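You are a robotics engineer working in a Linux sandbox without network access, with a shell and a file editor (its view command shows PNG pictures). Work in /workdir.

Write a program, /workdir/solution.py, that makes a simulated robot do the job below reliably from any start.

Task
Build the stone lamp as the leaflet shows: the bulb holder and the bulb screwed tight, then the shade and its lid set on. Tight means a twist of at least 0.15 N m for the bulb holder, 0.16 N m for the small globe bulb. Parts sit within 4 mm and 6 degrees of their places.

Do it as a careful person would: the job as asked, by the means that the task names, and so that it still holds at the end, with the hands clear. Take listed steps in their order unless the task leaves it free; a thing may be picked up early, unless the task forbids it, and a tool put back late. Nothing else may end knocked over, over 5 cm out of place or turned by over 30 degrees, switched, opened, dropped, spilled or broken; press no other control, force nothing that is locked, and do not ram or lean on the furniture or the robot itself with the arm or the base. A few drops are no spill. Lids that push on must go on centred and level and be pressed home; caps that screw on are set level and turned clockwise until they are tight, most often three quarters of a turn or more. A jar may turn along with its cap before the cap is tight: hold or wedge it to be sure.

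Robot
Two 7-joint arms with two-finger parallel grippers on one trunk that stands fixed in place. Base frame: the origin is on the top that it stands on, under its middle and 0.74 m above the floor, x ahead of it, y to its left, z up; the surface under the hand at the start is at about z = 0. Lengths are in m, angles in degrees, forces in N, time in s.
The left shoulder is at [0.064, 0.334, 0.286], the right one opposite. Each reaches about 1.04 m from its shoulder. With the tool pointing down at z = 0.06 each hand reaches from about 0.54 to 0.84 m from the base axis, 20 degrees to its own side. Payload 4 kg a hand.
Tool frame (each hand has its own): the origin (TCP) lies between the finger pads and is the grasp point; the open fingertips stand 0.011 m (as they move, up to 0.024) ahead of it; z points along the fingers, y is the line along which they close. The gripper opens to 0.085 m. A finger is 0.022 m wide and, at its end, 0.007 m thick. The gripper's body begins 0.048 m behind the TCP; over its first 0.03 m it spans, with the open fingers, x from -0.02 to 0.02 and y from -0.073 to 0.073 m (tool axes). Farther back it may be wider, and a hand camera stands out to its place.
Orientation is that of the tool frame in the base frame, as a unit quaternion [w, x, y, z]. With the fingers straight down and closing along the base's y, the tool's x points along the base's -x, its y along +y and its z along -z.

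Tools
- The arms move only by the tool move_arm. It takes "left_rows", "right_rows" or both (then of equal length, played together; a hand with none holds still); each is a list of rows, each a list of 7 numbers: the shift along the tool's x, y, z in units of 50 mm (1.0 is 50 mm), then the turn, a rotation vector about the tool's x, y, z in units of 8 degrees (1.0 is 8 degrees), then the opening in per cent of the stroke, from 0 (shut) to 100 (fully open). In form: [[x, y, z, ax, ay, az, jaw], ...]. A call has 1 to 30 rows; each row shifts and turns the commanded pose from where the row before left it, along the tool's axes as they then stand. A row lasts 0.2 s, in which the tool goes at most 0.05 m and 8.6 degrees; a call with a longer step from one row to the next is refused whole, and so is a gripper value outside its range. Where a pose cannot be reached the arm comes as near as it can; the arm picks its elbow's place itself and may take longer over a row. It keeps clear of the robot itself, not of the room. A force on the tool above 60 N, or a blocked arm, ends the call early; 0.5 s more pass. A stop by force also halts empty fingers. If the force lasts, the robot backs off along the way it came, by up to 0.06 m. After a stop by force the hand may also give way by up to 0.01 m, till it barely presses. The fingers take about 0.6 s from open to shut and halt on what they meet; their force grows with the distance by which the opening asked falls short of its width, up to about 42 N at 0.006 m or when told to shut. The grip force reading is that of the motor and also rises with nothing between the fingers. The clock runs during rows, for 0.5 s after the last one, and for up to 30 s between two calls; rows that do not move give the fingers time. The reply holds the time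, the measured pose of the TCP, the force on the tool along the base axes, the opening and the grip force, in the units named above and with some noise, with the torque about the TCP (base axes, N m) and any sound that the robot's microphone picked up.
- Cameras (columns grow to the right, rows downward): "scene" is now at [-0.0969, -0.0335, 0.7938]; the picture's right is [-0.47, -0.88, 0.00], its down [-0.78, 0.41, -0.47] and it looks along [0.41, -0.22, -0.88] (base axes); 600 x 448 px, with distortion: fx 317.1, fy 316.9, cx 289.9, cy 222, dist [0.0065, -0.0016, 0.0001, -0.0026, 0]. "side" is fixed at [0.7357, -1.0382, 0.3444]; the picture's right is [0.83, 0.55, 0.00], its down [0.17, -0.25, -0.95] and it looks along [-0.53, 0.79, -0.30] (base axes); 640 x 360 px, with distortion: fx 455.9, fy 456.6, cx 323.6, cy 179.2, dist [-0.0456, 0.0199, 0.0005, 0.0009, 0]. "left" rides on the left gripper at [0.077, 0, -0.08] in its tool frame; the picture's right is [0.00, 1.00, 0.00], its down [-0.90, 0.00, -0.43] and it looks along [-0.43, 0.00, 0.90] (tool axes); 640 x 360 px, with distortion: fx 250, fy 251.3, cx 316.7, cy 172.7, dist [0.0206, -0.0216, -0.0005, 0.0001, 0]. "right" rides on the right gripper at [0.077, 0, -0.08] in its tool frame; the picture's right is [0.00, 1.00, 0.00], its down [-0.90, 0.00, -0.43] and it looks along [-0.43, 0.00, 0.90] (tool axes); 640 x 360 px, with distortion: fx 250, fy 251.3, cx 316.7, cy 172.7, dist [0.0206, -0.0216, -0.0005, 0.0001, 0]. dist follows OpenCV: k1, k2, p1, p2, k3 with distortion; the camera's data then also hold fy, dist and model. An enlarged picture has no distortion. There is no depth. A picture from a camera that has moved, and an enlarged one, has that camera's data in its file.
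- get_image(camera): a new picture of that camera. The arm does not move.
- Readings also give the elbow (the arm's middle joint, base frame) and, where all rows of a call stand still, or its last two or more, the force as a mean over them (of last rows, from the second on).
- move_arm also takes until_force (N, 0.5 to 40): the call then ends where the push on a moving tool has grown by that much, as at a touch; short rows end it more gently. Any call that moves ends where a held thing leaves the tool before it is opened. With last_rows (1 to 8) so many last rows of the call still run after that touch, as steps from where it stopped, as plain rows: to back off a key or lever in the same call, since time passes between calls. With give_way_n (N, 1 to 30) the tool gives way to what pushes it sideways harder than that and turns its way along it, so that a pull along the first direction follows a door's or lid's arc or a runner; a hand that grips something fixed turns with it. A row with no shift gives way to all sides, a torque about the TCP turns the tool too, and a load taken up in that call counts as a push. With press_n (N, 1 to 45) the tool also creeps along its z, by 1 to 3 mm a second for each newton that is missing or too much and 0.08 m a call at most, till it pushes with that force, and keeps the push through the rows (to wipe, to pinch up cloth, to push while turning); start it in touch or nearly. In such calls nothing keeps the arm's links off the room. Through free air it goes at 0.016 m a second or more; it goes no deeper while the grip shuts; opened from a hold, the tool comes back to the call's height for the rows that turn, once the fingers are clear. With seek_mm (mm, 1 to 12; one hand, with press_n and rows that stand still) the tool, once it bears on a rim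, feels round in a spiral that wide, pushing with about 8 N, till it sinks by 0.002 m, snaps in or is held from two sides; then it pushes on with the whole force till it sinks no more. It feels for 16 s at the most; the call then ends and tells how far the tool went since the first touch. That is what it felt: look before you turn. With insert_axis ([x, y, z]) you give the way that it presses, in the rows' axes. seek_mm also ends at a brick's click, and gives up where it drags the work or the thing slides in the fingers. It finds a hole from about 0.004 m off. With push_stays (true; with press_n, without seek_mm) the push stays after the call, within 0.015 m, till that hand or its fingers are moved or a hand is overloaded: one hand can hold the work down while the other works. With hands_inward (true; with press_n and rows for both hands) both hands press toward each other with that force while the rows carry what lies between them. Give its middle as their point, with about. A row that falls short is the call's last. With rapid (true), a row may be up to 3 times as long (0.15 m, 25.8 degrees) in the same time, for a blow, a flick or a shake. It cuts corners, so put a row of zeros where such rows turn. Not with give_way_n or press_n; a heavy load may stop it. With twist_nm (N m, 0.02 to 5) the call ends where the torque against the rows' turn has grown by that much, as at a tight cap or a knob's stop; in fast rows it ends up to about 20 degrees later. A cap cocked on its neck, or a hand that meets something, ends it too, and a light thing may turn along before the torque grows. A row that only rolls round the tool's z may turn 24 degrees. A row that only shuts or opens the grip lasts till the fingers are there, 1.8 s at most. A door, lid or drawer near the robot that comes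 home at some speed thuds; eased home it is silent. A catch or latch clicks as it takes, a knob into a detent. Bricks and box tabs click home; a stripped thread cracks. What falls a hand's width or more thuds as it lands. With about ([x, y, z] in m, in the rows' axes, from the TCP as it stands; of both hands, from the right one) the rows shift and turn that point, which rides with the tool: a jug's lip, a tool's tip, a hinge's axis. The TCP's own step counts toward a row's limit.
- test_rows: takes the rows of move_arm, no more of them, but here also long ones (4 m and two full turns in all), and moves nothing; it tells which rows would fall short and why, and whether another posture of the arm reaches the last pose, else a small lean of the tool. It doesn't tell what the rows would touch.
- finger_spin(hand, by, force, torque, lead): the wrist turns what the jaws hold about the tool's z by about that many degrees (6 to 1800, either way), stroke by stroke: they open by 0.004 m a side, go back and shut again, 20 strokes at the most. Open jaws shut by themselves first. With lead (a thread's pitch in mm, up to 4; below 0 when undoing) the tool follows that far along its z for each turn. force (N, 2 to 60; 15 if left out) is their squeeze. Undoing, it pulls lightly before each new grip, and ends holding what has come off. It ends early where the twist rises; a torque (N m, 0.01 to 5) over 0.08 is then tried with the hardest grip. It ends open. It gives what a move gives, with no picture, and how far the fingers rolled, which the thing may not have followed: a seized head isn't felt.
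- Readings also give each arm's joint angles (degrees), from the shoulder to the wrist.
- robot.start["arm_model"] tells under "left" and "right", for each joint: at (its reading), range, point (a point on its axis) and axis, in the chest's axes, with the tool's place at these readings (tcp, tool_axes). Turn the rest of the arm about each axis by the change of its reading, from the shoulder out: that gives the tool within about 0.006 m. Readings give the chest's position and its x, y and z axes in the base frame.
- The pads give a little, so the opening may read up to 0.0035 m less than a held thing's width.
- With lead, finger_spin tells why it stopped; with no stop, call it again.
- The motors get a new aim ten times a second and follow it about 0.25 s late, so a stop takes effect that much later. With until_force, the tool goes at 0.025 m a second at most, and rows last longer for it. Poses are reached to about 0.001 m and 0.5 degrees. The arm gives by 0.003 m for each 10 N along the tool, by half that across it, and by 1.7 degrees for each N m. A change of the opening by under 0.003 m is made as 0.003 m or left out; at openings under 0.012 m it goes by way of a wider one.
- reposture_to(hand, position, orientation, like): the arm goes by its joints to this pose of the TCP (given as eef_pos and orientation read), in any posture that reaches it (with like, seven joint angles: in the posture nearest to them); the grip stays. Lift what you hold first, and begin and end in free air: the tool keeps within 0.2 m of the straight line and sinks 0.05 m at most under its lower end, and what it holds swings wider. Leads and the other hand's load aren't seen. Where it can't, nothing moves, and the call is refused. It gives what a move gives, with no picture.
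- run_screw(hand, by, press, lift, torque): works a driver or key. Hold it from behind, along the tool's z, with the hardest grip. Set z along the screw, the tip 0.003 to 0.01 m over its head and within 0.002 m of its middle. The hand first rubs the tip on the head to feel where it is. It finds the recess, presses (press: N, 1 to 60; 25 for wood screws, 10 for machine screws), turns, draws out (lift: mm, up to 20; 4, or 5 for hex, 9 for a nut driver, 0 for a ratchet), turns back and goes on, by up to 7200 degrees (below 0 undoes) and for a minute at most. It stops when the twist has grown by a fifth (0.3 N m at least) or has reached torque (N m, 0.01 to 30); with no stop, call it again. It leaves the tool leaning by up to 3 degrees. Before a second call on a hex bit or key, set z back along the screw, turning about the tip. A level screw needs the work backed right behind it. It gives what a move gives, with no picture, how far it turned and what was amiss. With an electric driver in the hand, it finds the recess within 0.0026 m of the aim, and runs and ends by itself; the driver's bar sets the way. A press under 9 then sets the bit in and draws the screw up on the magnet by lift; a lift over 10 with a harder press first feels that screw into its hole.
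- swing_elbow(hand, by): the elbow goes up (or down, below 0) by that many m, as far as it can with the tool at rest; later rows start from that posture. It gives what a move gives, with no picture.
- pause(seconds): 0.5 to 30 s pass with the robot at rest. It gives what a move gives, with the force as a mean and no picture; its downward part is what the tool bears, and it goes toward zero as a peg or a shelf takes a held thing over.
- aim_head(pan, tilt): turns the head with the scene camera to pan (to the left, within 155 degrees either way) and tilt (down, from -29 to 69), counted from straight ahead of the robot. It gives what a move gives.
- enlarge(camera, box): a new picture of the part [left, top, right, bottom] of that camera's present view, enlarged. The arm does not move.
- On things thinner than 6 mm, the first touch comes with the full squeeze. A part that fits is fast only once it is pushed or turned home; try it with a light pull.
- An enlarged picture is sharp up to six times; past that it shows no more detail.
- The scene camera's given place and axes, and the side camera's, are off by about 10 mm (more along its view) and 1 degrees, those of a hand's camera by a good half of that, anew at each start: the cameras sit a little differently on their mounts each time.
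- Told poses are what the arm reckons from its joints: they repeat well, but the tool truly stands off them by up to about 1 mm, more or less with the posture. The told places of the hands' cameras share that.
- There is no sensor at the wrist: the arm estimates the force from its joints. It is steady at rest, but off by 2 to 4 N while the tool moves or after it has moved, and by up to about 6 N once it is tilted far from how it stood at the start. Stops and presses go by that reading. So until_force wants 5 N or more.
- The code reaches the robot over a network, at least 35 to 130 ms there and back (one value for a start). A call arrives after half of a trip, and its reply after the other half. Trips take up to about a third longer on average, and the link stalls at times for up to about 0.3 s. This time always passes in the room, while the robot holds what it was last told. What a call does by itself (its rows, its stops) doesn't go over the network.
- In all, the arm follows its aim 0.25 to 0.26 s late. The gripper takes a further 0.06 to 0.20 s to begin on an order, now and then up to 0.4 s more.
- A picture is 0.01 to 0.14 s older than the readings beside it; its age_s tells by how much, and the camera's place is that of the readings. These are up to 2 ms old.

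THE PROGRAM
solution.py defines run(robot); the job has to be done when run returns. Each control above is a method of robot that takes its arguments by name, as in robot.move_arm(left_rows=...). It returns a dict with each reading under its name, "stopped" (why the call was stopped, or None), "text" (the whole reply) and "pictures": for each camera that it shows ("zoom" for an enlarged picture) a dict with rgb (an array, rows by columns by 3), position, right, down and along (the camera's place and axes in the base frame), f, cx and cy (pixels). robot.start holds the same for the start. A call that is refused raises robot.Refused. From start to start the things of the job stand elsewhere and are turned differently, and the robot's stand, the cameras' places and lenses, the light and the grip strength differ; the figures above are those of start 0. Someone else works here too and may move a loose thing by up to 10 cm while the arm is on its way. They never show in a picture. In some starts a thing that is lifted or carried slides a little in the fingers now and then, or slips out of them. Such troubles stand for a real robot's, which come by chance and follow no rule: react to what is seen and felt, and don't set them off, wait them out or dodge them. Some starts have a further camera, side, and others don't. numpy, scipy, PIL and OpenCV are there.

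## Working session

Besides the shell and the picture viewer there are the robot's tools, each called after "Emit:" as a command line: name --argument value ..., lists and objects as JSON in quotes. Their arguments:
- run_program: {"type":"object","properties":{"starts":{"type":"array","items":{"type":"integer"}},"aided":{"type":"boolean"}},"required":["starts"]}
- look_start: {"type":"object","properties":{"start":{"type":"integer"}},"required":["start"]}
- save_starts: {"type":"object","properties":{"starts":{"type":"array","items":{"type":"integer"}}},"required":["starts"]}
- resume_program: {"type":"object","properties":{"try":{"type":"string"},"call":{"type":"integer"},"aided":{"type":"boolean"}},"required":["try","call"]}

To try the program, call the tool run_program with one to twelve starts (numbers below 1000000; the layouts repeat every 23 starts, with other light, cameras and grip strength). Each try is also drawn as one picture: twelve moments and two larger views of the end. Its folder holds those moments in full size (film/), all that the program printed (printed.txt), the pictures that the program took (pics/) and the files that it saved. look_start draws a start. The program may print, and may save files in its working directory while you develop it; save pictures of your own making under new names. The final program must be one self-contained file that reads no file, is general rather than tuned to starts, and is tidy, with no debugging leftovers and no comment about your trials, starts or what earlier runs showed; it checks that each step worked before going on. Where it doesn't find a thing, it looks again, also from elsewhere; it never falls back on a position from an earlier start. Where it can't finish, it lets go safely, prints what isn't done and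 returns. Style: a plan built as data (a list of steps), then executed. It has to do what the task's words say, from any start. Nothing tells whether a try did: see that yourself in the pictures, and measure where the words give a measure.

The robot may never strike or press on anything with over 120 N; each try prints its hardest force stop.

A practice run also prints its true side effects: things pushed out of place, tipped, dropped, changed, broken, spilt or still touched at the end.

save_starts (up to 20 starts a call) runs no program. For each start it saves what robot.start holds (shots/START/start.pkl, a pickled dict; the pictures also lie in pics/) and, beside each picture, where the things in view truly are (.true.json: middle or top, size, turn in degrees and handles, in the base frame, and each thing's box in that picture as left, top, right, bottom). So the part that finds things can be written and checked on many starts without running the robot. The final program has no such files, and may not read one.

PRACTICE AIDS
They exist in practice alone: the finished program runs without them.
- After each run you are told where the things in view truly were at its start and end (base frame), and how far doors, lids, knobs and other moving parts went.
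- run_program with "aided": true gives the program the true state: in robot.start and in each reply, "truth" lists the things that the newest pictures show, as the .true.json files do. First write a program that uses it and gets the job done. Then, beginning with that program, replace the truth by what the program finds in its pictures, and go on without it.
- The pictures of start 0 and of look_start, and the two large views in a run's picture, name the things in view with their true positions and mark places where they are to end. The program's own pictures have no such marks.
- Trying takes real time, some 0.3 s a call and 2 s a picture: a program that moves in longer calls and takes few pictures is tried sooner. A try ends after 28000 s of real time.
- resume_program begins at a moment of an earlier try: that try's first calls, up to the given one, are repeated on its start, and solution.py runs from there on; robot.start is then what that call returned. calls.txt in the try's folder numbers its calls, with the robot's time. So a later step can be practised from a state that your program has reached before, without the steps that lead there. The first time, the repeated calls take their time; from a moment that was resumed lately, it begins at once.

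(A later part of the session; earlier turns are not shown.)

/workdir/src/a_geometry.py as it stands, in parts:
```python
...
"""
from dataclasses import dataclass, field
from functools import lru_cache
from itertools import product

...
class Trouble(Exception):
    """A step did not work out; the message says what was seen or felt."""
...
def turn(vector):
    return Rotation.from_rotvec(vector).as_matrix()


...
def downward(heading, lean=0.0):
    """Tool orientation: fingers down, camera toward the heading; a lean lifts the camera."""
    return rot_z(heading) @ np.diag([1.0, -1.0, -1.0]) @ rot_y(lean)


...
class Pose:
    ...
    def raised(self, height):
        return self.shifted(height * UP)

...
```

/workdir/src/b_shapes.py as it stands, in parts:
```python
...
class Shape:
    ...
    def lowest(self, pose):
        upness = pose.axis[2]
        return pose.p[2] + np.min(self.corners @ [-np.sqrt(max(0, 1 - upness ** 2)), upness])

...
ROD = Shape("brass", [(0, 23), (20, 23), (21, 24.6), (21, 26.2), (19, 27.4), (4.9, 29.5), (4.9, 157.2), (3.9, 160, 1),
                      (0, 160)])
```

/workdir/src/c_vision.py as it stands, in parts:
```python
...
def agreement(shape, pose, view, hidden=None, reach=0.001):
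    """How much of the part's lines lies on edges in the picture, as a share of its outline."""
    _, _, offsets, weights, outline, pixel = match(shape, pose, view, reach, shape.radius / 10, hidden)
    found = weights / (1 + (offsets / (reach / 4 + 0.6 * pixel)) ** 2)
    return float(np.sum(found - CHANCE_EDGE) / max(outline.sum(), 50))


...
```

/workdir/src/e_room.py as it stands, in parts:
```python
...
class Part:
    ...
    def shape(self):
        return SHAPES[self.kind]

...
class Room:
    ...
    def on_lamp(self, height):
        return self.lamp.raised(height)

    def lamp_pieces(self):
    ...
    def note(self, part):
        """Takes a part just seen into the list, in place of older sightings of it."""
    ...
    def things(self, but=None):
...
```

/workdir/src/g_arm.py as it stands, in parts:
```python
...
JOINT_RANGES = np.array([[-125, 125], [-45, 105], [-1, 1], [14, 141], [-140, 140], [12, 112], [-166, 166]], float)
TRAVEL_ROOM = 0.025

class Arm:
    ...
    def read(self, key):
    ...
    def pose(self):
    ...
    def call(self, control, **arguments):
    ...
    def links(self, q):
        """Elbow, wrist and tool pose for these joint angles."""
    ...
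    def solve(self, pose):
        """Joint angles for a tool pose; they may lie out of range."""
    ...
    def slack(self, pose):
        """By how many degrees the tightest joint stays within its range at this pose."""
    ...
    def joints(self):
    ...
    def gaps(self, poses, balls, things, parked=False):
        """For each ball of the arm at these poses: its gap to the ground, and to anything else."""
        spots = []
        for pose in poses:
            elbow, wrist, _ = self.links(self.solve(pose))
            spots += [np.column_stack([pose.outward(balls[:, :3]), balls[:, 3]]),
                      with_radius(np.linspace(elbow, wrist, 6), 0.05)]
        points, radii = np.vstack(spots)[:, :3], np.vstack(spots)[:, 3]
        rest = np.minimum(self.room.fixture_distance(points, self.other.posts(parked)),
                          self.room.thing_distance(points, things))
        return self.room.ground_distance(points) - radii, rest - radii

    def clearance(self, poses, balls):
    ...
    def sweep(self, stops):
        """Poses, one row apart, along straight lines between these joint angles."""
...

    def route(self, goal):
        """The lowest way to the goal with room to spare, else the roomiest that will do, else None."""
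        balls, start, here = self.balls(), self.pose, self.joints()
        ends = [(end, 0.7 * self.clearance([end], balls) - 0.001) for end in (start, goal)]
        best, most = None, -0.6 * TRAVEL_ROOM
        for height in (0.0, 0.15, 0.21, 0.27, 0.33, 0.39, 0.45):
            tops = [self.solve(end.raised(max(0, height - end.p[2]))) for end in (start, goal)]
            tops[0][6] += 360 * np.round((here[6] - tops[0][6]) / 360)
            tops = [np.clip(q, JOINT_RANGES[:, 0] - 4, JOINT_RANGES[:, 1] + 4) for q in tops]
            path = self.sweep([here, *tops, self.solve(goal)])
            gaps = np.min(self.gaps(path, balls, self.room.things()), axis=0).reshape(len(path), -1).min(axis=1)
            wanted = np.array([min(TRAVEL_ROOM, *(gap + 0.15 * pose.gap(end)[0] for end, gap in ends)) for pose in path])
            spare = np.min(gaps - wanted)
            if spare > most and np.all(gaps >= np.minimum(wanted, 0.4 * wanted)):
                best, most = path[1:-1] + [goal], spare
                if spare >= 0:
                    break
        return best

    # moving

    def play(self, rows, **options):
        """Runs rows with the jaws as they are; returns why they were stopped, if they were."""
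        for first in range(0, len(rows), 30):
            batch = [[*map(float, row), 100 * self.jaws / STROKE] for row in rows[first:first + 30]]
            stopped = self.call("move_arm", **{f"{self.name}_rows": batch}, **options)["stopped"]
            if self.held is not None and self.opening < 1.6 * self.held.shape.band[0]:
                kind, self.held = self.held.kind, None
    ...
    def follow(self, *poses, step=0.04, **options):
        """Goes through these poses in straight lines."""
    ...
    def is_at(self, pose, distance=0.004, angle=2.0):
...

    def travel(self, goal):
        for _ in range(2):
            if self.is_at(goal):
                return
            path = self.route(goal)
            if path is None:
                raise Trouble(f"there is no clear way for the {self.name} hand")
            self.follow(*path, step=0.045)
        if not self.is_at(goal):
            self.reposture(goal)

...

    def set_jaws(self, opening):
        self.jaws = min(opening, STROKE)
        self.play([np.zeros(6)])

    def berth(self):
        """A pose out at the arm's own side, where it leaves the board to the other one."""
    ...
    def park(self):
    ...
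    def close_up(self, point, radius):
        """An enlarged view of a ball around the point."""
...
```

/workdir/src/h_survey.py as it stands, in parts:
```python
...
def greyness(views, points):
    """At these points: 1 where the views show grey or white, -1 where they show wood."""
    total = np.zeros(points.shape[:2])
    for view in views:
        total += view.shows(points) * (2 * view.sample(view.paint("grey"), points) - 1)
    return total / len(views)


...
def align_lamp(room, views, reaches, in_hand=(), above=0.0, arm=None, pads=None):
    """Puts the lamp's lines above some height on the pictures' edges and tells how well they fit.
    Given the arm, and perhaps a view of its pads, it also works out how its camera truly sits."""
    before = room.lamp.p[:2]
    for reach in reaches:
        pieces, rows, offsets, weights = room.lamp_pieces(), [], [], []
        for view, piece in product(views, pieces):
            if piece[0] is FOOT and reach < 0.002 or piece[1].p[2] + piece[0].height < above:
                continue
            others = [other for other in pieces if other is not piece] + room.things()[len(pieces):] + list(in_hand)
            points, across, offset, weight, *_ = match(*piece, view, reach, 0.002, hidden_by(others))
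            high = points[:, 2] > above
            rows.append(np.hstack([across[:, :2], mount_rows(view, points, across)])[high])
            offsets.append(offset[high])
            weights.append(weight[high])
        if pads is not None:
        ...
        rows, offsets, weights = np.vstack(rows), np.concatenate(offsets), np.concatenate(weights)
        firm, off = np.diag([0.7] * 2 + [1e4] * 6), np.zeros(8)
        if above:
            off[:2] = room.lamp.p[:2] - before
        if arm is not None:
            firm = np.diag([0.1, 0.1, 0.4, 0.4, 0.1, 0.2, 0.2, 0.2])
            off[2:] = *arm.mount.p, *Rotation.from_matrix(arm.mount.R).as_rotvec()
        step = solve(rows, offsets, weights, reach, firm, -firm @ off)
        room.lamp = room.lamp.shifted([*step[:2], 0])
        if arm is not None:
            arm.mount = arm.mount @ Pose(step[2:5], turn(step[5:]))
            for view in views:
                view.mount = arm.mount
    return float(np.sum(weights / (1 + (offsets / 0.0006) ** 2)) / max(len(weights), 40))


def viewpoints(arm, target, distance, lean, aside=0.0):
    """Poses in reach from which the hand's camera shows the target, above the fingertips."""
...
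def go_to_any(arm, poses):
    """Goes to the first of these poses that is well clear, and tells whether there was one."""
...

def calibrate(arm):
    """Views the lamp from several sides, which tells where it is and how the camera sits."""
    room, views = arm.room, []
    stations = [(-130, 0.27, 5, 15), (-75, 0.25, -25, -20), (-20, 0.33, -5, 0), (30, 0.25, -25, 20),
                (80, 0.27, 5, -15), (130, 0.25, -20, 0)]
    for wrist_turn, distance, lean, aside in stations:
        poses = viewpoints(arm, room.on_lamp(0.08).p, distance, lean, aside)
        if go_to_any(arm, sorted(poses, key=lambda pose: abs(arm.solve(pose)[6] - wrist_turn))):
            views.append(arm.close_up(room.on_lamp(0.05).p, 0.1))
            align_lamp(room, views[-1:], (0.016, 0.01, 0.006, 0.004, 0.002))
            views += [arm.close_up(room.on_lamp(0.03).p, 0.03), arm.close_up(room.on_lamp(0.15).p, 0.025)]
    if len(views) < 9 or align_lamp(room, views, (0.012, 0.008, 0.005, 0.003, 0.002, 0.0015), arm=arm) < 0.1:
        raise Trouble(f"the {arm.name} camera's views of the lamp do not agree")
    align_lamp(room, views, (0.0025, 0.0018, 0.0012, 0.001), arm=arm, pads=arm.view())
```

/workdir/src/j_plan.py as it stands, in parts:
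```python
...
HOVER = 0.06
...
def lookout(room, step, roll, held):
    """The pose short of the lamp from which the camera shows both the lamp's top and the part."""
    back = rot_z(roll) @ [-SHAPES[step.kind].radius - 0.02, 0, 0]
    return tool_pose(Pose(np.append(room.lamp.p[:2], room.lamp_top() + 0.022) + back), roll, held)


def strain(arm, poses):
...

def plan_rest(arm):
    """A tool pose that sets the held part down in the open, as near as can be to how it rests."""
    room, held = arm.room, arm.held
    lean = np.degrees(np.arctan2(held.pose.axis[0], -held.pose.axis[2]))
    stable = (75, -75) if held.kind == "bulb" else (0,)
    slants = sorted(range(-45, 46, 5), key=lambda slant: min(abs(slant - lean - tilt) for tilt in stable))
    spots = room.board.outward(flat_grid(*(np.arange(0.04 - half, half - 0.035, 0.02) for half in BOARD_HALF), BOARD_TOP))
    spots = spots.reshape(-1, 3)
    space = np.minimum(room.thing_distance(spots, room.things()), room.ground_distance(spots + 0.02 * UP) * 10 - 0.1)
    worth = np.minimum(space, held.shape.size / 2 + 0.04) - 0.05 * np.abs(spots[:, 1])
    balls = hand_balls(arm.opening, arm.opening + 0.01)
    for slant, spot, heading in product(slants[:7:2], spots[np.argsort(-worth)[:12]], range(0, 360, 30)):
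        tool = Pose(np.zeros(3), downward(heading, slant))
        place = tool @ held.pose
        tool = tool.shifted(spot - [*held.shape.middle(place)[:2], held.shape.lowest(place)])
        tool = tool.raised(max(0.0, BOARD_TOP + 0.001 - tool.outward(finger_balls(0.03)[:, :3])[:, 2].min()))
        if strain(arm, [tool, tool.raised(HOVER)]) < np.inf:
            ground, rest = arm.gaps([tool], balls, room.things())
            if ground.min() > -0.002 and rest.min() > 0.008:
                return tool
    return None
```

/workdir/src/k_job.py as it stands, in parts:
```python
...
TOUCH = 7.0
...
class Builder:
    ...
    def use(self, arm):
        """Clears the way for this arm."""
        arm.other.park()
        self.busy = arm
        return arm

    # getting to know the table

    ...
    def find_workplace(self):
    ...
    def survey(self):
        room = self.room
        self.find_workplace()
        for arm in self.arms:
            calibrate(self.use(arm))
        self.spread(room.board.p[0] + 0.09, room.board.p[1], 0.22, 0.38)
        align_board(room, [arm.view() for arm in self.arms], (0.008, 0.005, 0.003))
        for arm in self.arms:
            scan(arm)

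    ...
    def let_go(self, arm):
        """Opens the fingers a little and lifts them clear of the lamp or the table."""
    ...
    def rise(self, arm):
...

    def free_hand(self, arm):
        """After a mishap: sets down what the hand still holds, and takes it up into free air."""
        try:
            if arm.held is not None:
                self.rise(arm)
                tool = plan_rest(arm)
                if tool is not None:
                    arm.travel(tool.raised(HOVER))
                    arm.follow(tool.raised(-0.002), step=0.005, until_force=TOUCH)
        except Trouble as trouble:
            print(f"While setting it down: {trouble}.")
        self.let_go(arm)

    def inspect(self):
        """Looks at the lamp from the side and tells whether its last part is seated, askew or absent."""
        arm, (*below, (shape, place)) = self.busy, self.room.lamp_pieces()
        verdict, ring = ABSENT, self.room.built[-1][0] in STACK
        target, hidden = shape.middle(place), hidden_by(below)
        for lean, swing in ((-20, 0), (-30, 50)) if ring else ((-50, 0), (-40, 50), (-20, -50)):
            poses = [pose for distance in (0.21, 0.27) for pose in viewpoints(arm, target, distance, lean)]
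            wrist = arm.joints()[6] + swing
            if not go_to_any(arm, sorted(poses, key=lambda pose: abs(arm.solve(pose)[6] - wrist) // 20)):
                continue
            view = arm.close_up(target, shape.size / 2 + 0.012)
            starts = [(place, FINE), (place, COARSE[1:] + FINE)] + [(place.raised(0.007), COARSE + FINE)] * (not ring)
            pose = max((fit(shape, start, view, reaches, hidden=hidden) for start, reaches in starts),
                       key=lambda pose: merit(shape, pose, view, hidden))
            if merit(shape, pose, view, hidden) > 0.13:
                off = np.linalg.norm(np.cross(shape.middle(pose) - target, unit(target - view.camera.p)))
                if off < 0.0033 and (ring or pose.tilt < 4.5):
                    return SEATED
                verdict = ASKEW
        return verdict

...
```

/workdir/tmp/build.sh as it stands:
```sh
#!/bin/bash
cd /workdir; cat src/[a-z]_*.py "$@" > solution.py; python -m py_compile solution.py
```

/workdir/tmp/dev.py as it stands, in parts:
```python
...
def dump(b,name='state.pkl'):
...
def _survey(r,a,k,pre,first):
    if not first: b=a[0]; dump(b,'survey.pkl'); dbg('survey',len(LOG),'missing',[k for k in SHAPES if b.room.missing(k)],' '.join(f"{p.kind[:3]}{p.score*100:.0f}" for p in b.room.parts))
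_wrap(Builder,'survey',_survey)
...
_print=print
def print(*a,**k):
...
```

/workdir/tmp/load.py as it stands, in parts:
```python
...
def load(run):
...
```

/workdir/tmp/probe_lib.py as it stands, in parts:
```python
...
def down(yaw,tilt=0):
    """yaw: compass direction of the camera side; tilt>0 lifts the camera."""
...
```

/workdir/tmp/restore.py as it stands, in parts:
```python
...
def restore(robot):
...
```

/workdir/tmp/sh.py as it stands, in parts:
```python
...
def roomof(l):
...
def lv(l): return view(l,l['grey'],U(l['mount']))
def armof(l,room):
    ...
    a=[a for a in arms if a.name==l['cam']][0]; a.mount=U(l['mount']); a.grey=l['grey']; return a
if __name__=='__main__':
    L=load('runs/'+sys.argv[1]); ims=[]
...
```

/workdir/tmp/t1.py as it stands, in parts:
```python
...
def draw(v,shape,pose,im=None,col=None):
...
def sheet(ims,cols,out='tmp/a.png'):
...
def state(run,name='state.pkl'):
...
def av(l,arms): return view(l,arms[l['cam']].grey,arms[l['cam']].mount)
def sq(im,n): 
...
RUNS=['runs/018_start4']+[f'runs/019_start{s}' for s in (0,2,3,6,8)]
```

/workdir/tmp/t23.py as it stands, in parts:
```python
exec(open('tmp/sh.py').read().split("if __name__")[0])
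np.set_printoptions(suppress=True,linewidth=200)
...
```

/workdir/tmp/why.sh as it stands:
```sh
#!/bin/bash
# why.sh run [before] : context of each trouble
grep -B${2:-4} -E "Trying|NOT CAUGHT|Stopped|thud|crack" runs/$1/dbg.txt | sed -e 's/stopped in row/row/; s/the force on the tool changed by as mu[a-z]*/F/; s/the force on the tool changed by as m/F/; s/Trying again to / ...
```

```bash
cd /workdir && cat > tmp/t24.py <<'E'
import pickle,glob,numpy as np
for run in sorted(glob.glob('runs/032*')+glob.glob('runs/027*')):
    L=pickle.load(open(run+'/log.pkl','rb'))
    for n,s in (('left',1),('right',-1)):
        Q=np.array([l['st'][n+'_joint angles'] for l in L])*[-s,1,s,1,s,1,s]
        bad=np.flatnonzero(np.abs(Q[:,2])>85)
        print(run[5:],n,'q1',Q[:,0].min(),Q[:,0].max(),'q3',Q[:,2].min(),Q[:,2].max(),'bad',len(bad),[(int(i),Q[i,:4].round().astype(int).tolist(),L[i]['by'][0][:5]) for i in ([bad[0]-1,bad[0],bad[-1]] if len(bad) else [])])
E
python3 tmp/t24.py; python3 - <<'E'
import pickle
S=pickle.load(open('/workdir/shots/0/start.pkl','rb'))
print([j['range'] for j in S['arm_model']['left']['joints']] if 'joints' in S['arm_model']['left'] else str(S['arm_model']['left'])[:600])
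E
```

```text
027_start0 left q1 -90.0 64.2 q3 -48.9 31.6 bad 0 []
027_start0 right q1 -91.3 68.8 q3 -50.4 46.5 bad 0 []
027_start1 left q1 -167.8 -5.9 q3 -33.7 135.3 bad 79 [(20, [-101, -17, 28, 135], 'calib'), (21, [-49, -14, 111, 87], 'calib'), (126, [-140, -80, 92, 120], 'exami')]
027_start1 right q1 -12.4 97.7 q3 -47.5 49.9 bad 0 []
027_start2 left q1 -93.1 80.8 q3 -44.0 58.5 bad 0 []
027_start2 right q1 -25.7 104.3 q3 -46.9 55.0 bad 0 []
032_start16 left q1 -105.3 128.3 q3 -146.6 43.5 bad 32 [(134, [109, -9, -82, 93], 'exami'), (135, [118, -76, -133, 28], 'scan'), (166, [128, 2, -113, 94], 'inspe')]
032_start16 right q1 -141.2 53.7 q3 -61.3 161.1 bad 10 [(102, [-13, 67, 21, 59], 'exami'), (103, [-69, 58, 89, 120], 'check'), (112, [-94, 22, 161, 136], 'inspe')]
032_start17 left q1 -175.7 41.0 q3 -49.1 153.4 bad 11 [(113, [-18, 19, 72, 102], 'scan'), (114, [-64, 17, 116, 97], 'scan'), (175, [-167, -16, 92, 109], 'scan')]
032_start17 right q1 -17.9 115.9 q3 -174.8 48.4 bad 13 [(82, [30, -40, -39, 128], 'scan'), (83, [110, -36, -106, 89], 'scan'), (97, [77, 17, -115, 97], 'exami')]
032_start3 left q1 -59.9 36.6 q3 -116.7 30.9 bad 2 [(135, [-45, 3, -8, 112], 'sight'), (136, [35, 22, -117, 109], 'sight'), (158, [30, 16, -111, 99], 'sight')]
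032_start3 right q1 -175.5 105.7 q3 -29.1 153.8 bad 31 [(145, [34, 32, 34, 111], 'exami'), (146, [-72, 14, 108, 133], 'inspe'), (176, [-83, 16, 121, 128], 'inspe')]
032_start6 left q1 -130.8 40.9 q3 -100.0 77.4 bad 1 [(175, [-43, 7, -16, 99], 'sight'), (176, [18, 16, -100, 96], 'sight'), (176, [18, 16, -100, 96], 'sight')]
032_start6 right q1 -167.1 111.9 q3 -68.5 150.9 bad 166 [(240, [-85, 20, 72, 102], 'exami'), (241, [-111, 20, 148, 125], 'scan'), (523, [-142, -32, 151, 79], 'inspe')]
032_start7 left q1 -86.4 39.2 q3 -70.6 22.4 bad 0 []
032_start7 right q1 -27.5 52.0 q3 -58.9 33.0 bad 0 []
032_start8 left q1 -90.4 7.5 q3 -53.7 36.1 bad 0 []
032_start8 right q1 -126.9 165.9 q3 -167.5 103.3 bad 66 [(29, [-45, -11, 69, 106], 'calib'), (30, [-115, -41, 103, 100], 'calib'), (151, [148, 30, -141, 120], 'sight')]
{'at': [42.59, 38.42, -9.48, 54.66, 5.83, 87.24, 129.67], 'range': [[-175.0, 175.0], [-126.0, 126.0], [-175.0, 175.0], [2.0, 145.0], [-175.0, 175.0], [-117.0, 117.0], [-175.0, 175.0]], 'point': [[0.06, 0.33, -0.1283], [0.0636, 0.334, 0.0], [0.1642, 0.2502, 0.1649], [0.2556, 0.1576, 0.3304], [0.3836, -0.0067, 0.3213], [0.4511, -0.0882, 0.3163], [0.451, -0.0886, 0.1489]], 'axis': [[0.0, 0.0, -1.0], [0.6768, 0.7362, 0.0], [0.4574, -0.4205, 0.7835], [0.7625, 0.6388, -0.1023], [0.6378, -0.7688, -0.0467], [0.7696, 0.6385, -0.0008], [0.0003, -0.0016, -1.0]], 'slides': [False, False, False, False, Fal
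```

```bash
cd /workdir && cat > tmp/t25.py <<'E'
exec(open('tmp/sh.py').read().split("if __name__")[0])
np.set_printoptions(suppress=True,linewidth=200)
run=sys.argv[1]; L=load('runs/'+run); S=pickle.load(open(f'runs/{run}/survey.pkl','rb')); room,arms=state('runs/'+run,'survey.pkl'); ims=[]
for i in map(int,sys.argv[3:]):
    l=L[i]; v=av(l,arms); im=None
    for s,p in room.lamp_pieces()[:2]: im=draw(v,s,p,im)
    im=im[:,140:500]; cv2.putText(im,f"{i}",(4,16),0,.6,(0,255,255),1); ims.append(sq(im,300))
sheet(ims,int(sys.argv[2]))
E
python3 tmp/t25.py 032_start17 6 21 24 27 30 33 36 22 25 28 31 34 37 23 26 29 32 35 38
```

```text
(no output)
```

View /workdir/tmp/a.png

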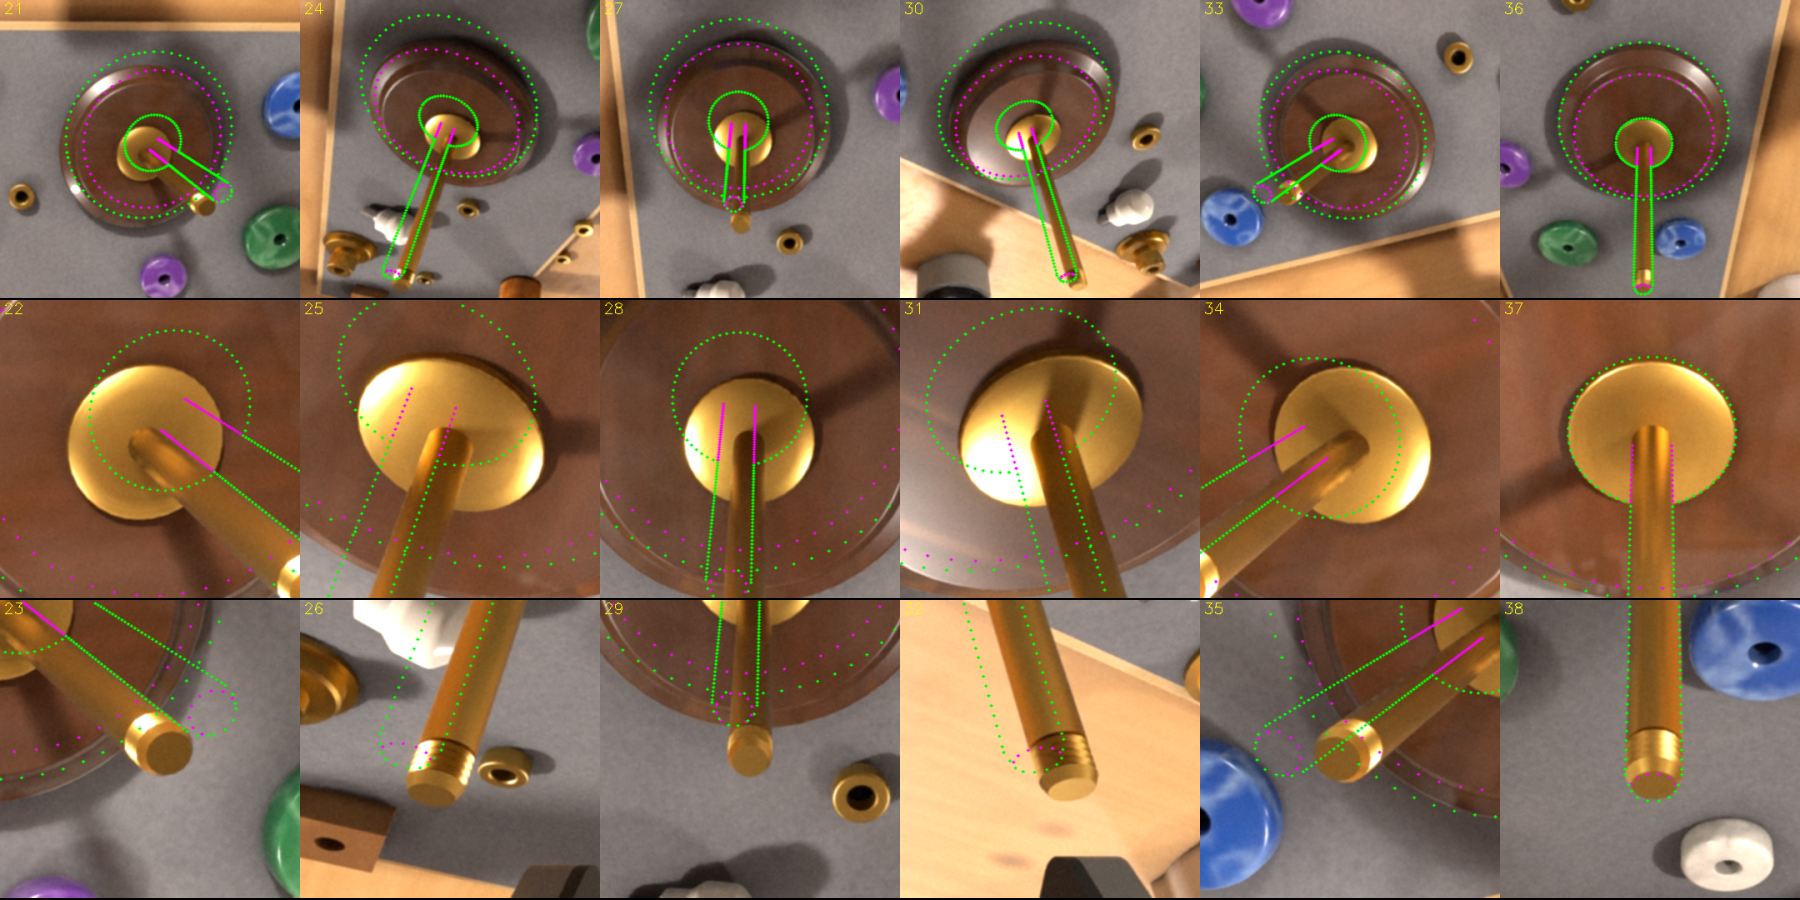

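```bash
cd /workdir && python3 - <<'E'
p='src/h_survey.py'; s=open(p).read()
i=s.index('def calibrate(')
s=s[:i]+'''def fit_mount(arm, stations, pads):
    """Works out the lamp's place and the camera's mount from views all round the lamp, each
    station with a wide view first; tells how well the worst station fits."""
    room, views = arm.room, sum(stations, [])
    align_lamp(room, [station[0] for station in stations], (0.022, 0.016, 0.012, 0.008, 0.005), arm=arm)
    align_lamp(room, views, (0.005, 0.003, 0.002, 0.0015), arm=arm)
    align_lamp(room, views, (0.0025, 0.0018, 0.0012, 0.001), arm=arm, pads=pads)
    return min(np.mean([agreement(ROD, room.lamp, view) for view in station[1:]]) for station in stations)


def calibrate(arm):
    """Views the lamp from several sides, which tells where it is and how the camera sits."""
    room, stations, places = arm.room, [], []
    tour = [(-130, 0.27, 5, 15), (-75, 0.25, -25, -20), (-20, 0.33, -5, 0), (30, 0.25, -25, 20),
            (80, 0.27, 5, -15), (130, 0.25, -20, 0)]
    for wrist_turn, distance, lean, aside in tour:
        poses = viewpoints(arm, room.on_lamp(0.08).p, distance, lean, aside)
        if go_to_any(arm, sorted(poses, key=lambda pose: abs(arm.solve(pose)[6] - wrist_turn))):
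            wide = arm.close_up(room.on_lamp(0.05).p, 0.11)
            align_lamp(room, [wide], (0.024, 0.016, 0.01, 0.006, 0.004, 0.002))
            stations.append([wide, arm.close_up(room.on_lamp(0.03).p, 0.03), arm.close_up(room.on_lamp(0.15).p, 0.025)])
            places.append(room.lamp.p)
            room.lamp = Pose(np.mean(places, axis=0))
    if len(stations) < 3 or fit_mount(arm, stations, arm.view()) < 0.1:
        raise Trouble(f"the {arm.name} camera's views of the lamp do not agree")

'''+'\n'
s=s.replace('''            arm.mount = arm.mount @ Pose(step[2:5], turn(step[5:]))
            for view in views:
                view.mount = arm.mount
''','''            arm.mount = arm.mount @ Pose(step[2:5], turn(step[5:]))
''').replace('''        for view, piece in product(views, pieces):
            if piece''','''        for view in views if arm is not None else ():
            view.mount = arm.mount
        for view, piece in product(views, pieces):
            if piece''').replace('''    return min(np.mean([agreement(ROD''','''    for view in views:
        view.mount = arm.mount
    return min(np.mean([agreement(ROD''')
open(p,'w').write(s)
E
cat > tmp/t26.py <<'E'
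exec(open('tmp/sh.py').read().split("if __name__")[0])
np.set_printoptions(suppress=True,linewidth=200)
def one(run):
    L=load(run); out=run[5:]
    for h in ('left','right'):
        C=[l for l in L if l['by'][0]=='calibrate' and l['cam']==h]
        if len(C)%3!=1: return out+' old'
        room=roomof(C[0]); arm=armof(C[0],room); st=[]; places=[]
        for k in range(0,len(C)-1,3):
            V=[lv(l) for l in C[k:k+3]]; align_lamp(room,V[:1],(0.024,0.016,0.01,0.006,0.004,0.002)); st.append(V); places.append(room.lamp.p); room.lamp=Pose(np.mean(places,axis=0))
        m=room.lamp.p; sc=fit_mount(arm,st,lv(C[-1]))
        out+=f" | {h[0]} n{len(st)} spread {np.linalg.norm(np.array(places)-room.lamp.p,axis=1).max()*1e3:.0f} mean {np.linalg.norm(m-room.lamp.p)*1e3:.0f} lamp {(room.lamp.p[:2]*1e3).round(1)} mount {(arm.mount.p*1e3).round(1)} worst {sc:.2f}"
    return out
import glob,multiprocessing as mp
with mp.Pool(4) as P:
    for o in P.map(one,sorted(sum([glob.glob('runs/'+a+'_*') for a in sys.argv[1:]],[]))): print(o)
E
nproc; python3 tmp/t26.py 032 027
```

```text
2
027_start0 | l n6 spread 6 mean 2 lamp [ 344.7 -214.4] mount [ 2.1  6.2 -3.8] worst 0.15 | r n6 spread 3 mean 1 lamp [ 345.3 -214.8] mount [ 0.5  1.6 -2.5] worst 0.19
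027_start1 | l n6 spread 11 mean 3 lamp [243.8 284.1] mount [ 7.2  0.9 -9.5] worst 0.18 | r n6 spread 11 mean 4 lamp [245.4 284.5] mount [6.6 1.9 7.6] worst 0.25
027_start2 | l n6 spread 5 mean 0 lamp [243.8 285.2] mount [-1.5 -0.7  1.7] worst 0.10 | r n6 spread 6 mean 3 lamp [245.3 284.6] mount [-4.2  1.5 -4.5] worst 0.26
032_start16 | l n6 spread 5 mean 1 lamp [ 246.6 -214.7] mount [ 0.1 -0.6  6.1] worst 0.12 | r n6 spread 10 mean 1 lamp [ 244.8 -213.8] mount [5.9 0.5 5.9] worst 0.05
032_start17 | l n6 spread 6 mean 0 lamp [244.6  85.9] mount [3.1 0.3 4.3] worst 0.26 | r n6 spread 12 mean 2 lamp [245.1  84.9] mount [-5.5 -3.8 -8.1] worst 0.29
032_start3 | l n6 spread 7 mean 0 lamp [245.9  85.3] mount [-3.8  3.6  5.9] worst 0.26 | r n6 spread 8 mean 1 lamp [244.8  85. ] mount [ 3.6 -1.5 -3.7] worst 0.18
032_start6 | l n6 spread 5 mean 0 lamp [245.7  34. ] mount [0.7 2.6 0.3] worst 0.23 | r n6 spread 13 mean 2 lamp [244.8  35.6] mount [  2.7  -3.9 -18.9] worst 0.16
032_start7 | l n6 spread 9 mean 3 lamp [ 244.7 -216.1] mount [  2.1  -3.  -11.6] worst 0.10 | r n6 spread 4 mean 0 lamp [ 245.5 -215. ] mount [-2.  -1.6  1.1] worst 0.23
032_start8 | l n6 spread 6 mean 1 lamp [ 245.3 -214.2] mount [-2.2 -0.8  8.9] worst 0.27 | r n6 spread 5 mean 1 lamp [ 244.4 -214.8] mount [-1.5  0.3  8.8] worst 0.23
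```

```bash
cd /workdir && python3 tmp/res.py 032_start17 134 && cat > tmp/x8.py <<'E'
def run(robot):
    b=restore(robot); room=b.room; arm=b.arms[0]; arm.jaws=0
    def J(): return (arm.signs*arm.read('joint angles')).round().tolist()
    def rp(tag,high,like=True):
        k=dict(like=(arm.signs*arm.solve(high)).tolist()) if like else {}
        try: arm.call("reposture_to", hand=arm.name, position=high.p.tolist(),orientation=np.roll(Rotation.from_matrix(high.R).as_quat(), 1).tolist(),**k); _print(tag,'ok',J(),arm.solve(high).round(),arm.readings['t']); return True
        except robot.Refused as e: _print(tag,'refused',str(e)[:150],arm.solve(high).round())
    try:
        _print(J(),arm.pose.p)
        P=arm.pose
        rp('same',P) or rp('neutral',Pose(np.array([.42,.33,.38]),downward(0))) or rp('berth',arm.berth()) or rp('berth nolike',arm.berth(),False)
        arm.park(); _print('parked',J())
        rp('neutral',Pose(np.array([.42,.33,.38]),downward(0)))
    finally: dump(b)
E
tmp/build.sh tmp/dev.py tmp/restore.py tmp/x8.py
```

```text
call 293 2 red stone ['examine', 'aim', 'fetch']
```

Emit:
resume_program --try "032_start17" --call 310

```text
start 17: the program ran to its end; ended at 536 s after 4 calls; force stops 0; side effects: lamp stone is still touched; picture: runs/033_start17/film.png
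truly, at the start (base frame, m): green stone disc middle [0.322, 0.213, 0.019], turned -58.0 degrees; brass spacer middle [0.406, 0.023, 0.017], turned 142.0 degrees; red stone disc middle [0.256, 0.416, 0.016], turned -57.0 degrees; brass spacer middle [0.42, -0.252, 0.01], turned 86.0 degrees; blue stone disc middle [0.21, 0.207, 0.019], turned 10.0 degrees; brass spacer middle [0.422, -0.054, 0.005], turned -31.0 degrees; yellow stone disc middle [0.341, 0.402, 0.019], turned -155.0 degrees; brass spacer middle [0.278, -0.173, 0.017], turned -140.0 degrees; purple stone disc middle [0.361, 0.116, 0.019], turned 14.0 degrees; brass spacer middle [0.285, -0.011, 0.017], turned 94.0 degrees; white stone disc middle [0.218, 0.334, 0.019], turned -12.0 degrees; amber lamp shade middle [0.401, -0.134, 0.051], turned -76.0 degrees; brass shade lid middle [0.368, -0.347, 0.014], turned -110.0 degrees; bulb holder middle [0.184, -0.152, 0.03], turned -163.0 degrees; small globe bulb middle [0.218, -0.064, 0.026], turned -176.0 degrees; lamp leaflet middle [0.531, 0.27, 0.133], turned -91.0 degrees
truly, at the end (base frame, m): green stone disc middle [0.245, 0.085, 0.048], turned 48.0 degrees; brass spacer middle [0.234, 0.096, 0.066], turned -126.0 degrees; red stone disc middle [0.417, 0.33, 0.365], turned 163.0 degrees; brass spacer middle [0.42, -0.252, 0.01], turned 86.0 degrees; blue stone disc middle [0.21, 0.207, 0.019], turned 10.0 degrees; brass spacer middle [0.422, -0.054, 0.005], turned -31.0 degrees; yellow stone disc middle [0.341, 0.402, 0.019], turned -155.0 degrees; brass spacer middle [0.245, 0.085, 0.079], turned -98.0 degrees; purple stone disc middle [0.361, 0.116, 0.019], turned 14.0 degrees; brass spacer middle [0.285, -0.011, 0.017], turned 94.0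 degrees; white stone disc middle [0.218, 0.334, 0.019], turned -12.0 degrees; amber lamp shade middle [0.401, -0.134, 0.051], turned -76.0 degrees; brass shade lid middle [0.368, -0.347, 0.014], turned -110.0 degrees; bulb holder middle [0.184, -0.152, 0.03], turned -163.0 degrees; small globe bulb middle [0.217, -0.061, 0.026], turned 146.0 degrees; lamp leaflet middle [0.531, 0.27, 0.133], turned -91.0 degrees
truly, parts that move: iron heat dial turns from 0 (shut) to 270 (open) degrees: 0 at the start, 0 to 0 on the way, 0 at the end
[-175.0, -28.0, 92.0, 88.0, 43.0, 118.0, -148.0] [0.3422 0.1707 0.3999]
same refused it found no way there; nothing moved [ -53.   10.    0.   86.   25.  101. -122.]
neutral ok [-0.0, 6.0, 1.0, 86.0, -0.0, 88.0, 0.0] [ 0.  6.  0. 86.  0. 87.  0.] 532.8
parked [14.0, -3.0, 14.0, 96.0, 0.0, 87.0, -0.0]
neutral ok [-0.0, 6.0, 0.0, 86.0, 0.0, 87.0, 0.0] [ 0.  6.  0. 86.  0. 87.  0.] 536.4
```

```bash
cd /workdir
head -c 1800 tmp/t13.py; echo; echo ----; head -c 1500 tmp/t14.py; ls shots | tr '\n' ' '
```

```text
exec(open('tmp/t1.py').read())
M=pickle.load(open('tmp/mounts.pkl','rb'))
FAM={'brass':['spacer','holder','lid','yellow stone'],'white':['white stone','bulb']}
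FAM['yellow']=FAM['brass']
ims=[]; want=sys.argv[1].split(',')
for run in RUNS:
    L=load(run); room,arms=state(run)
    for h,a in arms.items(): a.mount=U(M[run,h])
    out=[]
    for l in L:
        if not l['tag'].startswith('far') or not any(w in l['tag'] for w in want): continue
        v=av(l,arms); T=[t for t in things(l) if t['name']==l['tag'][4:]]
        if not T: continue
        t=min(T,key=lambda t:np.linalg.norm(v.project(np.array(t['centre']))-[320,180])); k=kind(t['name'])
        c=v.project(np.array(t['centre'])+np.random.RandomState(1).randn(3)*.002)
        t0=time.time(); res=[identify([q],v,c,room) for q in FAM.get(SHAPES[k].paint,[k])]; res.sort(key=lambda p:-p.score); p=res[0]
        e=np.linalg.norm(p.middle-t['centre'])*1000; dt=abs(p.pose.tilt-min(t['tilt'],180-t['tilt'] if SHAPES[k].flips else 999))
        bad=p.kind!=k or dt>5 or e>4
        out.append(f"{k[:6]}{t['tilt']or''}:"+('' if p.kind==k else p.kind[:3])+'/'.join(f'{r.score*100:.0f}' for r in res[:2])+f" e{e:.0f} t{dt:.0f}"+(' BAD' if bad else ''))
        if bad:
            im=draw(v,p.shape,p.pose); u=int(np.clip(c[0]-150,0,340)); ims.append(im[30:330,u:u+300])
    print(run[-6:],' | '.join(out))
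if ims: sheet(ims,6)

----
exec(open('tmp/t1.py').read())
def lean_of(held): return np.degrees(np.arctan2(held.axis[0],-held.axis[2]))
def plan_all(room,arms,name):
    room.built=[]; room.to_build=[s.kind for s in PLAN if isinstance(s,Put)]; out=[]; t0=time.time()
    for st in PLAN:
        if isinstance(st,Screw): room.built[-1]=st.kind,st.seat; continue
        picks=[]
        for part in sorted(room.loose(st.kind), key=lambda part: -room.thing_distance(part.middle[None], room.things(but=part))[0]):
            picks+=filter(None,[plan_pick(list(arms.values()),part,st,[])])
            if picks and picks[-1].cost<3: break
        if not picks: out.append(f"{st.kind[:3]}:NONE"); 
        else:
            p=min(picks,key=lambda p:p.cost); room.parts.remove(p.part); c,roll,rel=plan_entry(p.arm,st,p.held)
            out.append(f"{st.kind[:3]}{p.part.pose.tilt:.0f}:{p.arm.name[0]} b{lean_of(p.held):.0f} s{p.tool.tilt and 180-p.tool.tilt:.0f} c{p.cost:.1f} d{(rel-st.seat)*1e3:.0f}")
        room.built.append((st.kind,st.seat))
    print(name,f'{time.time()-t0:.0f}s',' | '.join(out))
if __name__=='__main__':
  M=pickle.load(open('tmp/mounts.pkl','rb'))
  for run in RUNS[int(sys.argv[1]):int(sys.argv[2])]:
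    L=load(run); room,arms=state(run); room.to_build=[s.kind for s in PLAN if isinstance(s,Put)]
    for h,a in arms.items(): a.mount=U(M[run,h])
    for l in L:
        if not l['tag'].startswith('far'): continue
        v=av(l,arms); T=[t for t in things(l) if t['name']==l['tag'][4:]]
        if not0 1 10 11 12 13 14 15 16 17 18 19 2 20 21 22 23 24 25 26 27 3 4 5 6 7 8 9 
```

```bash
cd /workdir && python3 - <<'E'
def rep(a,b,new):
    global s
    i=s.index(a); j=s.index(b,i); s=s[:i]+new+s[j:]
p='src/g_arm.py'; s=open(p).read()
rep('    def route(','    # moving','''    def detour(self, start, goal, clear):
        """Joint angles on a way round things, found by growing branches from both ends till they meet."""
        def grow(tree, aim):
            branch = min(tree, key=lambda branch: np.linalg.norm((branch[-1] - aim) * JOINT_WEIGHTS))
            steps = np.linspace(branch[-1], aim, int(np.linalg.norm((branch[-1] - aim) * JOINT_WEIGHTS) / 2.5) + 2)[1:]
            reached = list(takewhile(lambda q: clear(self.links(q)[2]), steps))
            tree.append(branch + reached[-1:])
            return len(reached) == len(steps)

        random, trees = np.random.default_rng(0), ([[start]], [[goal]])
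        for _ in range(600):
            spot, angles = random.uniform([0.2, -0.6, 0.12], [0.55, 0.6, 0.45]), random.uniform([0, -60], [360, 60])
            aim = Pose(spot, downward(*angles))
            if self.slack(aim) > 0 and all([grow(tree, self.solve(aim)) for tree in trees]):
                return trees[0][-1] + trees[1][-1][-2::-1]
        return None

    def route(self, goal, searching=True):
        """The lowest way to the goal with room to spare, else the roomiest that will do, else
        a detour if one is searched for, else None."""
        balls, start, here = self.balls(), self.pose, self.joints()
        ends = [(end, 0.7 * self.clearance([end], balls) - 0.001) for end in (start, goal)]

        def lack(path):
            gaps = np.min(self.gaps(path, balls, self.room.things()), axis=0).reshape(len(path), -1).min(axis=1)
            wanted = np.array([min(TRAVEL_ROOM, *(gap + 0.15 * np.linalg.norm(pose.p - end.p) for end, gap in ends))
                               for pose in path])
            return max(0, np.max(wanted - gaps)) if np.all(gaps >= np.minimum(wanted, 0.4 * wanted)) else np.inf

        best, least = None, np.inf
        for height in (0.0, 0.15, 0.21, 0.27, 0.33, 0.39, 0.45):
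            tops = [self.solve(end.raised(max(0, height - end.p[2]))) for end in (start, goal)]
            tops[0][6] += 360 * np.round((here[6] - tops[0][6]) / 360)
            tops = [np.clip(q, JOINT_RANGES[:, 0] - 4, JOINT_RANGES[:, 1] + 4) for q in tops]
            path = self.sweep([here, *tops, self.solve(goal)])
            if least > 0 and lack(path) < least:
                best, least = path, lack(path)
        if least > 0.008 and searching:
            stops = self.detour(here, self.solve(goal), lambda pose: lack([pose]) < 0.006)
            best = self.sweep(stops) if stops else best
        return best and best[1:-1] + [goal]

''')
s=s.replace('''            if least > 0 and lack(path) < least:
                best, least = path, lack(path)
''','''            best, least = min((best, least), (path, lack(path)), key=lambda way: way[1])
            if least == 0:
                break
''')
rep('    def travel(','    def set_jaws','''    def head_for(self, goal):
        path = self.route(goal)
        if path is None:
            raise Trouble(f"there is no clear way for the {self.name} hand")
        self.follow(*path, step=0.045)

    def travel(self, goal):
        for attempt in range(4):
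            if attempt == 2:
                self.straighten()
            if not self.is_at(goal):
                self.head_for(goal)
            if self.is_at(goal):
                return
        raise Trouble(f"the {self.name} hand does not get where it should")

    def is_twisted(self):
        """Whether the shoulder has wound itself up, so that it may run into its stops."""
        return np.abs(self.read("joint angles")[[0, 2]]).max() > 115 or abs(self.read("joint angles")[2]) > 90

    def straighten(self):
        """Brings the arm back into its plain posture, high in front of its shoulder."""
        plain = Pose(np.array([0.42, self.shoulder[1], 0.4]), downward(0))
        for like in ({"like": (self.signs * self.solve(plain)).tolist()}, {}):
            self.head_for(plain)
            if self.pose.p[2] > 0.36:
                with suppress(self.robot.Refused):
                    self.call("reposture_to", hand=self.name, position=plain.p.tolist(), orientation=[0, 1, 0, 0], **like)
                    return

''')
s=s.replace('TRAVEL_ROOM = 0.025','JOINT_WEIGHTS = np.array([1, 1, 0, 1, 0.6, 0.6, 0.25])\nTRAVEL_ROOM = 0.025')
open(p,'w').write(s)
p='src/a_geometry.py'; s=open(p).read()
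s=s.replace('from dataclasses','from contextlib import suppress\nfrom dataclasses').replace('import product','import product, takewhile')
open(p,'w').write(s)
p='src/h_survey.py'; s=open(p).read()
rep('    for pose in poses:\n        if pose.p[2] > 0.13','\n\ndef fit_mount','''    poses = [pose for pose in poses if pose.p[2] > 0.13 and arm.clearance([pose], arm.balls()) > 0.03]
    for pose, searching in [(pose, False) for pose in poses] + [(pose, True) for pose in poses[:1]]:
        if arm.route(pose, searching):
            arm.travel(pose)
            return True
    return False
''')
rep('''    for view in views:
        view.mount = arm.mount
    return min(''','\n\ndef calibrate','''    lamp = room.lamp
    worst = min(align_lamp(room, station, (0.001,)) for station in stations)
    room.lamp = lamp
    return worst
''')
s=s.replace('''        for view in views if arm is not None else ():
            view.mount = arm.mount
''','').replace('''            arm.mount = arm.mount @ Pose(step[2:5], turn(step[5:]))
''','''            arm.mount = arm.mount @ Pose(step[2:5], turn(step[5:]))
            for view in views:
                view.mount = arm.mount
''').replace('''    align_lamp(room, views, (0.005, 0.003, 0.002, 0.0015), arm=arm)
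''','''    for view in views:
        view.mount = arm.mount
    align_lamp(room, views, (0.005, 0.003, 0.002, 0.0015), arm=arm)
''')
s=s.replace('''    if len(stations) < 3 or fit_mount(arm, stations, arm.view()) < 0.1:
        raise Trouble(f"the {arm.name} camera's views of the lamp do not agree")
''','''    return len(stations) >= 3 and fit_mount(arm, stations, arm.view()) > 0.1
''').replace('''"""Views the lamp from several sides, which tells where it is and how the camera sits."""''','''"""Views the lamp from several sides, to find where it is and how the camera sits; tells
    whether the views agree."""''')
open(p,'w').write(s)
p='src/k_job.py'; s=open(p).read()
s=s.replace('''        arm.other.park()
        self.busy = arm
''','''        arm.other.park()
        if arm.is_twisted():
            arm.straighten()
        self.busy = arm
''')
s=s.replace('''            calibrate(self.use(arm))
''','''            if not calibrate(self.use(arm)):
                print(f"Looking again: the {arm.name} camera's views of the lamp do not agree.")
                arm.mount = Pose(np.zeros(3))
                self.find_workplace()
                if not calibrate(self.use(arm)):
                    raise Trouble(f"the {arm.name} camera's views of the lamp do not agree")
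''')
rep('    def free_hand(','    def inspect(','''    def free_hand(self, arm):
        """After a mishap: sets down what the hand still holds, and takes it up into free air."""
        for tool in islice(plan_rests(arm), 4) if arm.held else ():
            with suppress(Trouble):
                self.rise(arm)
                arm.travel(tool.raised(HOVER))
                break
        with suppress(Trouble):
            if arm.held is not None:
                depth = arm.held.shape.lowest(arm.pose @ arm.held.pose) + 0.005
                arm.follow(arm.pose.raised(-depth), step=0.005, until_force=TOUCH)
                self.room.note(Part(arm.held.kind, arm.pose @ arm.held.pose))
        self.let_go(arm)

''')
open(p,'w').write(s)
p='src/a_geometry.py'; s=open(p).read()
s=s.replace('import product, takewhile','import islice, product, takewhile')
open(p,'w').write(s)
p='src/j_plan.py'; s=open(p).read()
s=s.replace('def plan_rest(arm):\n    """A tool pose that sets the held part down','def plan_rests(arm):\n    """Tool poses that set the held part down').replace('                return tool\n    return None\n','                yield tool\n')
open(p,'w').write(s)
E
python3 tmp/t26.py 032 027 | sed 's/spread [0-9]* mean [0-9]* //g'; python3 - <<'E'
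import json,glob
T=json.load(open(glob.glob('/workdir/shots/3/pics/*scene*.true.json')[0])); T=T['things'] if isinstance(T,dict) else T
print(T[3]); print([t['name'] for t in T][14:])
E
cat tmp/lst.py
```

```text
027_start0 | l n6 lamp [ 344.7 -214.4] mount [ 2.1  6.2 -3.8] worst 0.35 | r n6 lamp [ 345.3 -214.8] mount [ 0.5  1.6 -2.5] worst 0.39
027_start1 | l n6 lamp [243.8 284.1] mount [ 7.2  0.9 -9.5] worst 0.27 | r n6 lamp [245.4 284.5] mount [6.6 1.9 7.6] worst 0.33
027_start2 | l n6 lamp [243.8 285.2] mount [-1.5 -0.7  1.7] worst 0.28 | r n6 lamp [245.3 284.6] mount [-4.2  1.5 -4.5] worst 0.38
032_start16 | l n6 lamp [ 246.6 -214.7] mount [ 0.1 -0.6  6.1] worst 0.37 | r n6 lamp [ 244.8 -213.8] mount [5.9 0.5 5.9] worst 0.23
032_start17 | l n6 lamp [244.6  85.9] mount [3.1 0.3 4.3] worst 0.36 | r n6 lamp [245.1  84.9] mount [-5.5 -3.8 -8.1] worst 0.38
032_start3 | l n6 lamp [245.9  85.3] mount [-3.8  3.6  5.9] worst 0.41 | r n6 lamp [244.8  85. ] mount [ 3.6 -1.5 -3.7] worst 0.35
032_start6 | l n6 lamp [245.7  34. ] mount [0.7 2.6 0.3] worst 0.35 | r n6 lamp [244.8  35.6] mount [  2.7  -3.9 -18.9] worst 0.35
032_start7 | l n6 lamp [ 244.7 -216.1] mount [  2.1  -3.  -11.6] worst 0.38 | r n6 lamp [ 245.5 -215. ] mount [-2.  -1.6  1.1] worst 0.33
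032_start8 | l n6 lamp [ 245.3 -214.2] mount [-2.2 -0.8  8.9] worst 0.39 | r n6 lamp [ 244.4 -214.8] mount [-1.5  0.3  8.8] worst 0.31
{'name': 'brass spacer', 'centre': [0.379, -0.338, 0.005], 'size': [0.022, 0.022, 0.009], 'yaw': -26.0, 'tilt': 0, 'foot_top_z': [0.0, 0.009], 'box': [404, 191, 411, 199]}
['small globe bulb', 'lamp leaflet']
import json,glob,pickle,sys
for s in map(int,sys.argv[1:]):
    seen={}
    for f in sorted(glob.glob(f'shots/{s}/pics/*.true.json')):
        for t in json.load(open(f))['things']:
            seen[(t['name'],tuple(t['centre']))]=t
    d=pickle.load(open(f'shots/{s}/start.pkl','rb'))
    print('==',s,'L',d['left_eef_pos'],'R',d['right_eef_pos'],d['head pan, tilt'],d['chest position'],list(d['pictures']))
    print('   '+'; '.join(f"{t['name'].replace(' stone disc','').replace('brass ','').replace('small globe ','').replace('amber lamp ','')} {t['centre'][0]:.2f},{t['centre'][1]:.2f},{t['centre'][2]:.3f}"+(f" T{t['tilt']}" if t['tilt'] else '')+(f" Y{t['yaw']}" if 'leaf' in t['name'] else '') for k,t in sorted(seen.items())))
```

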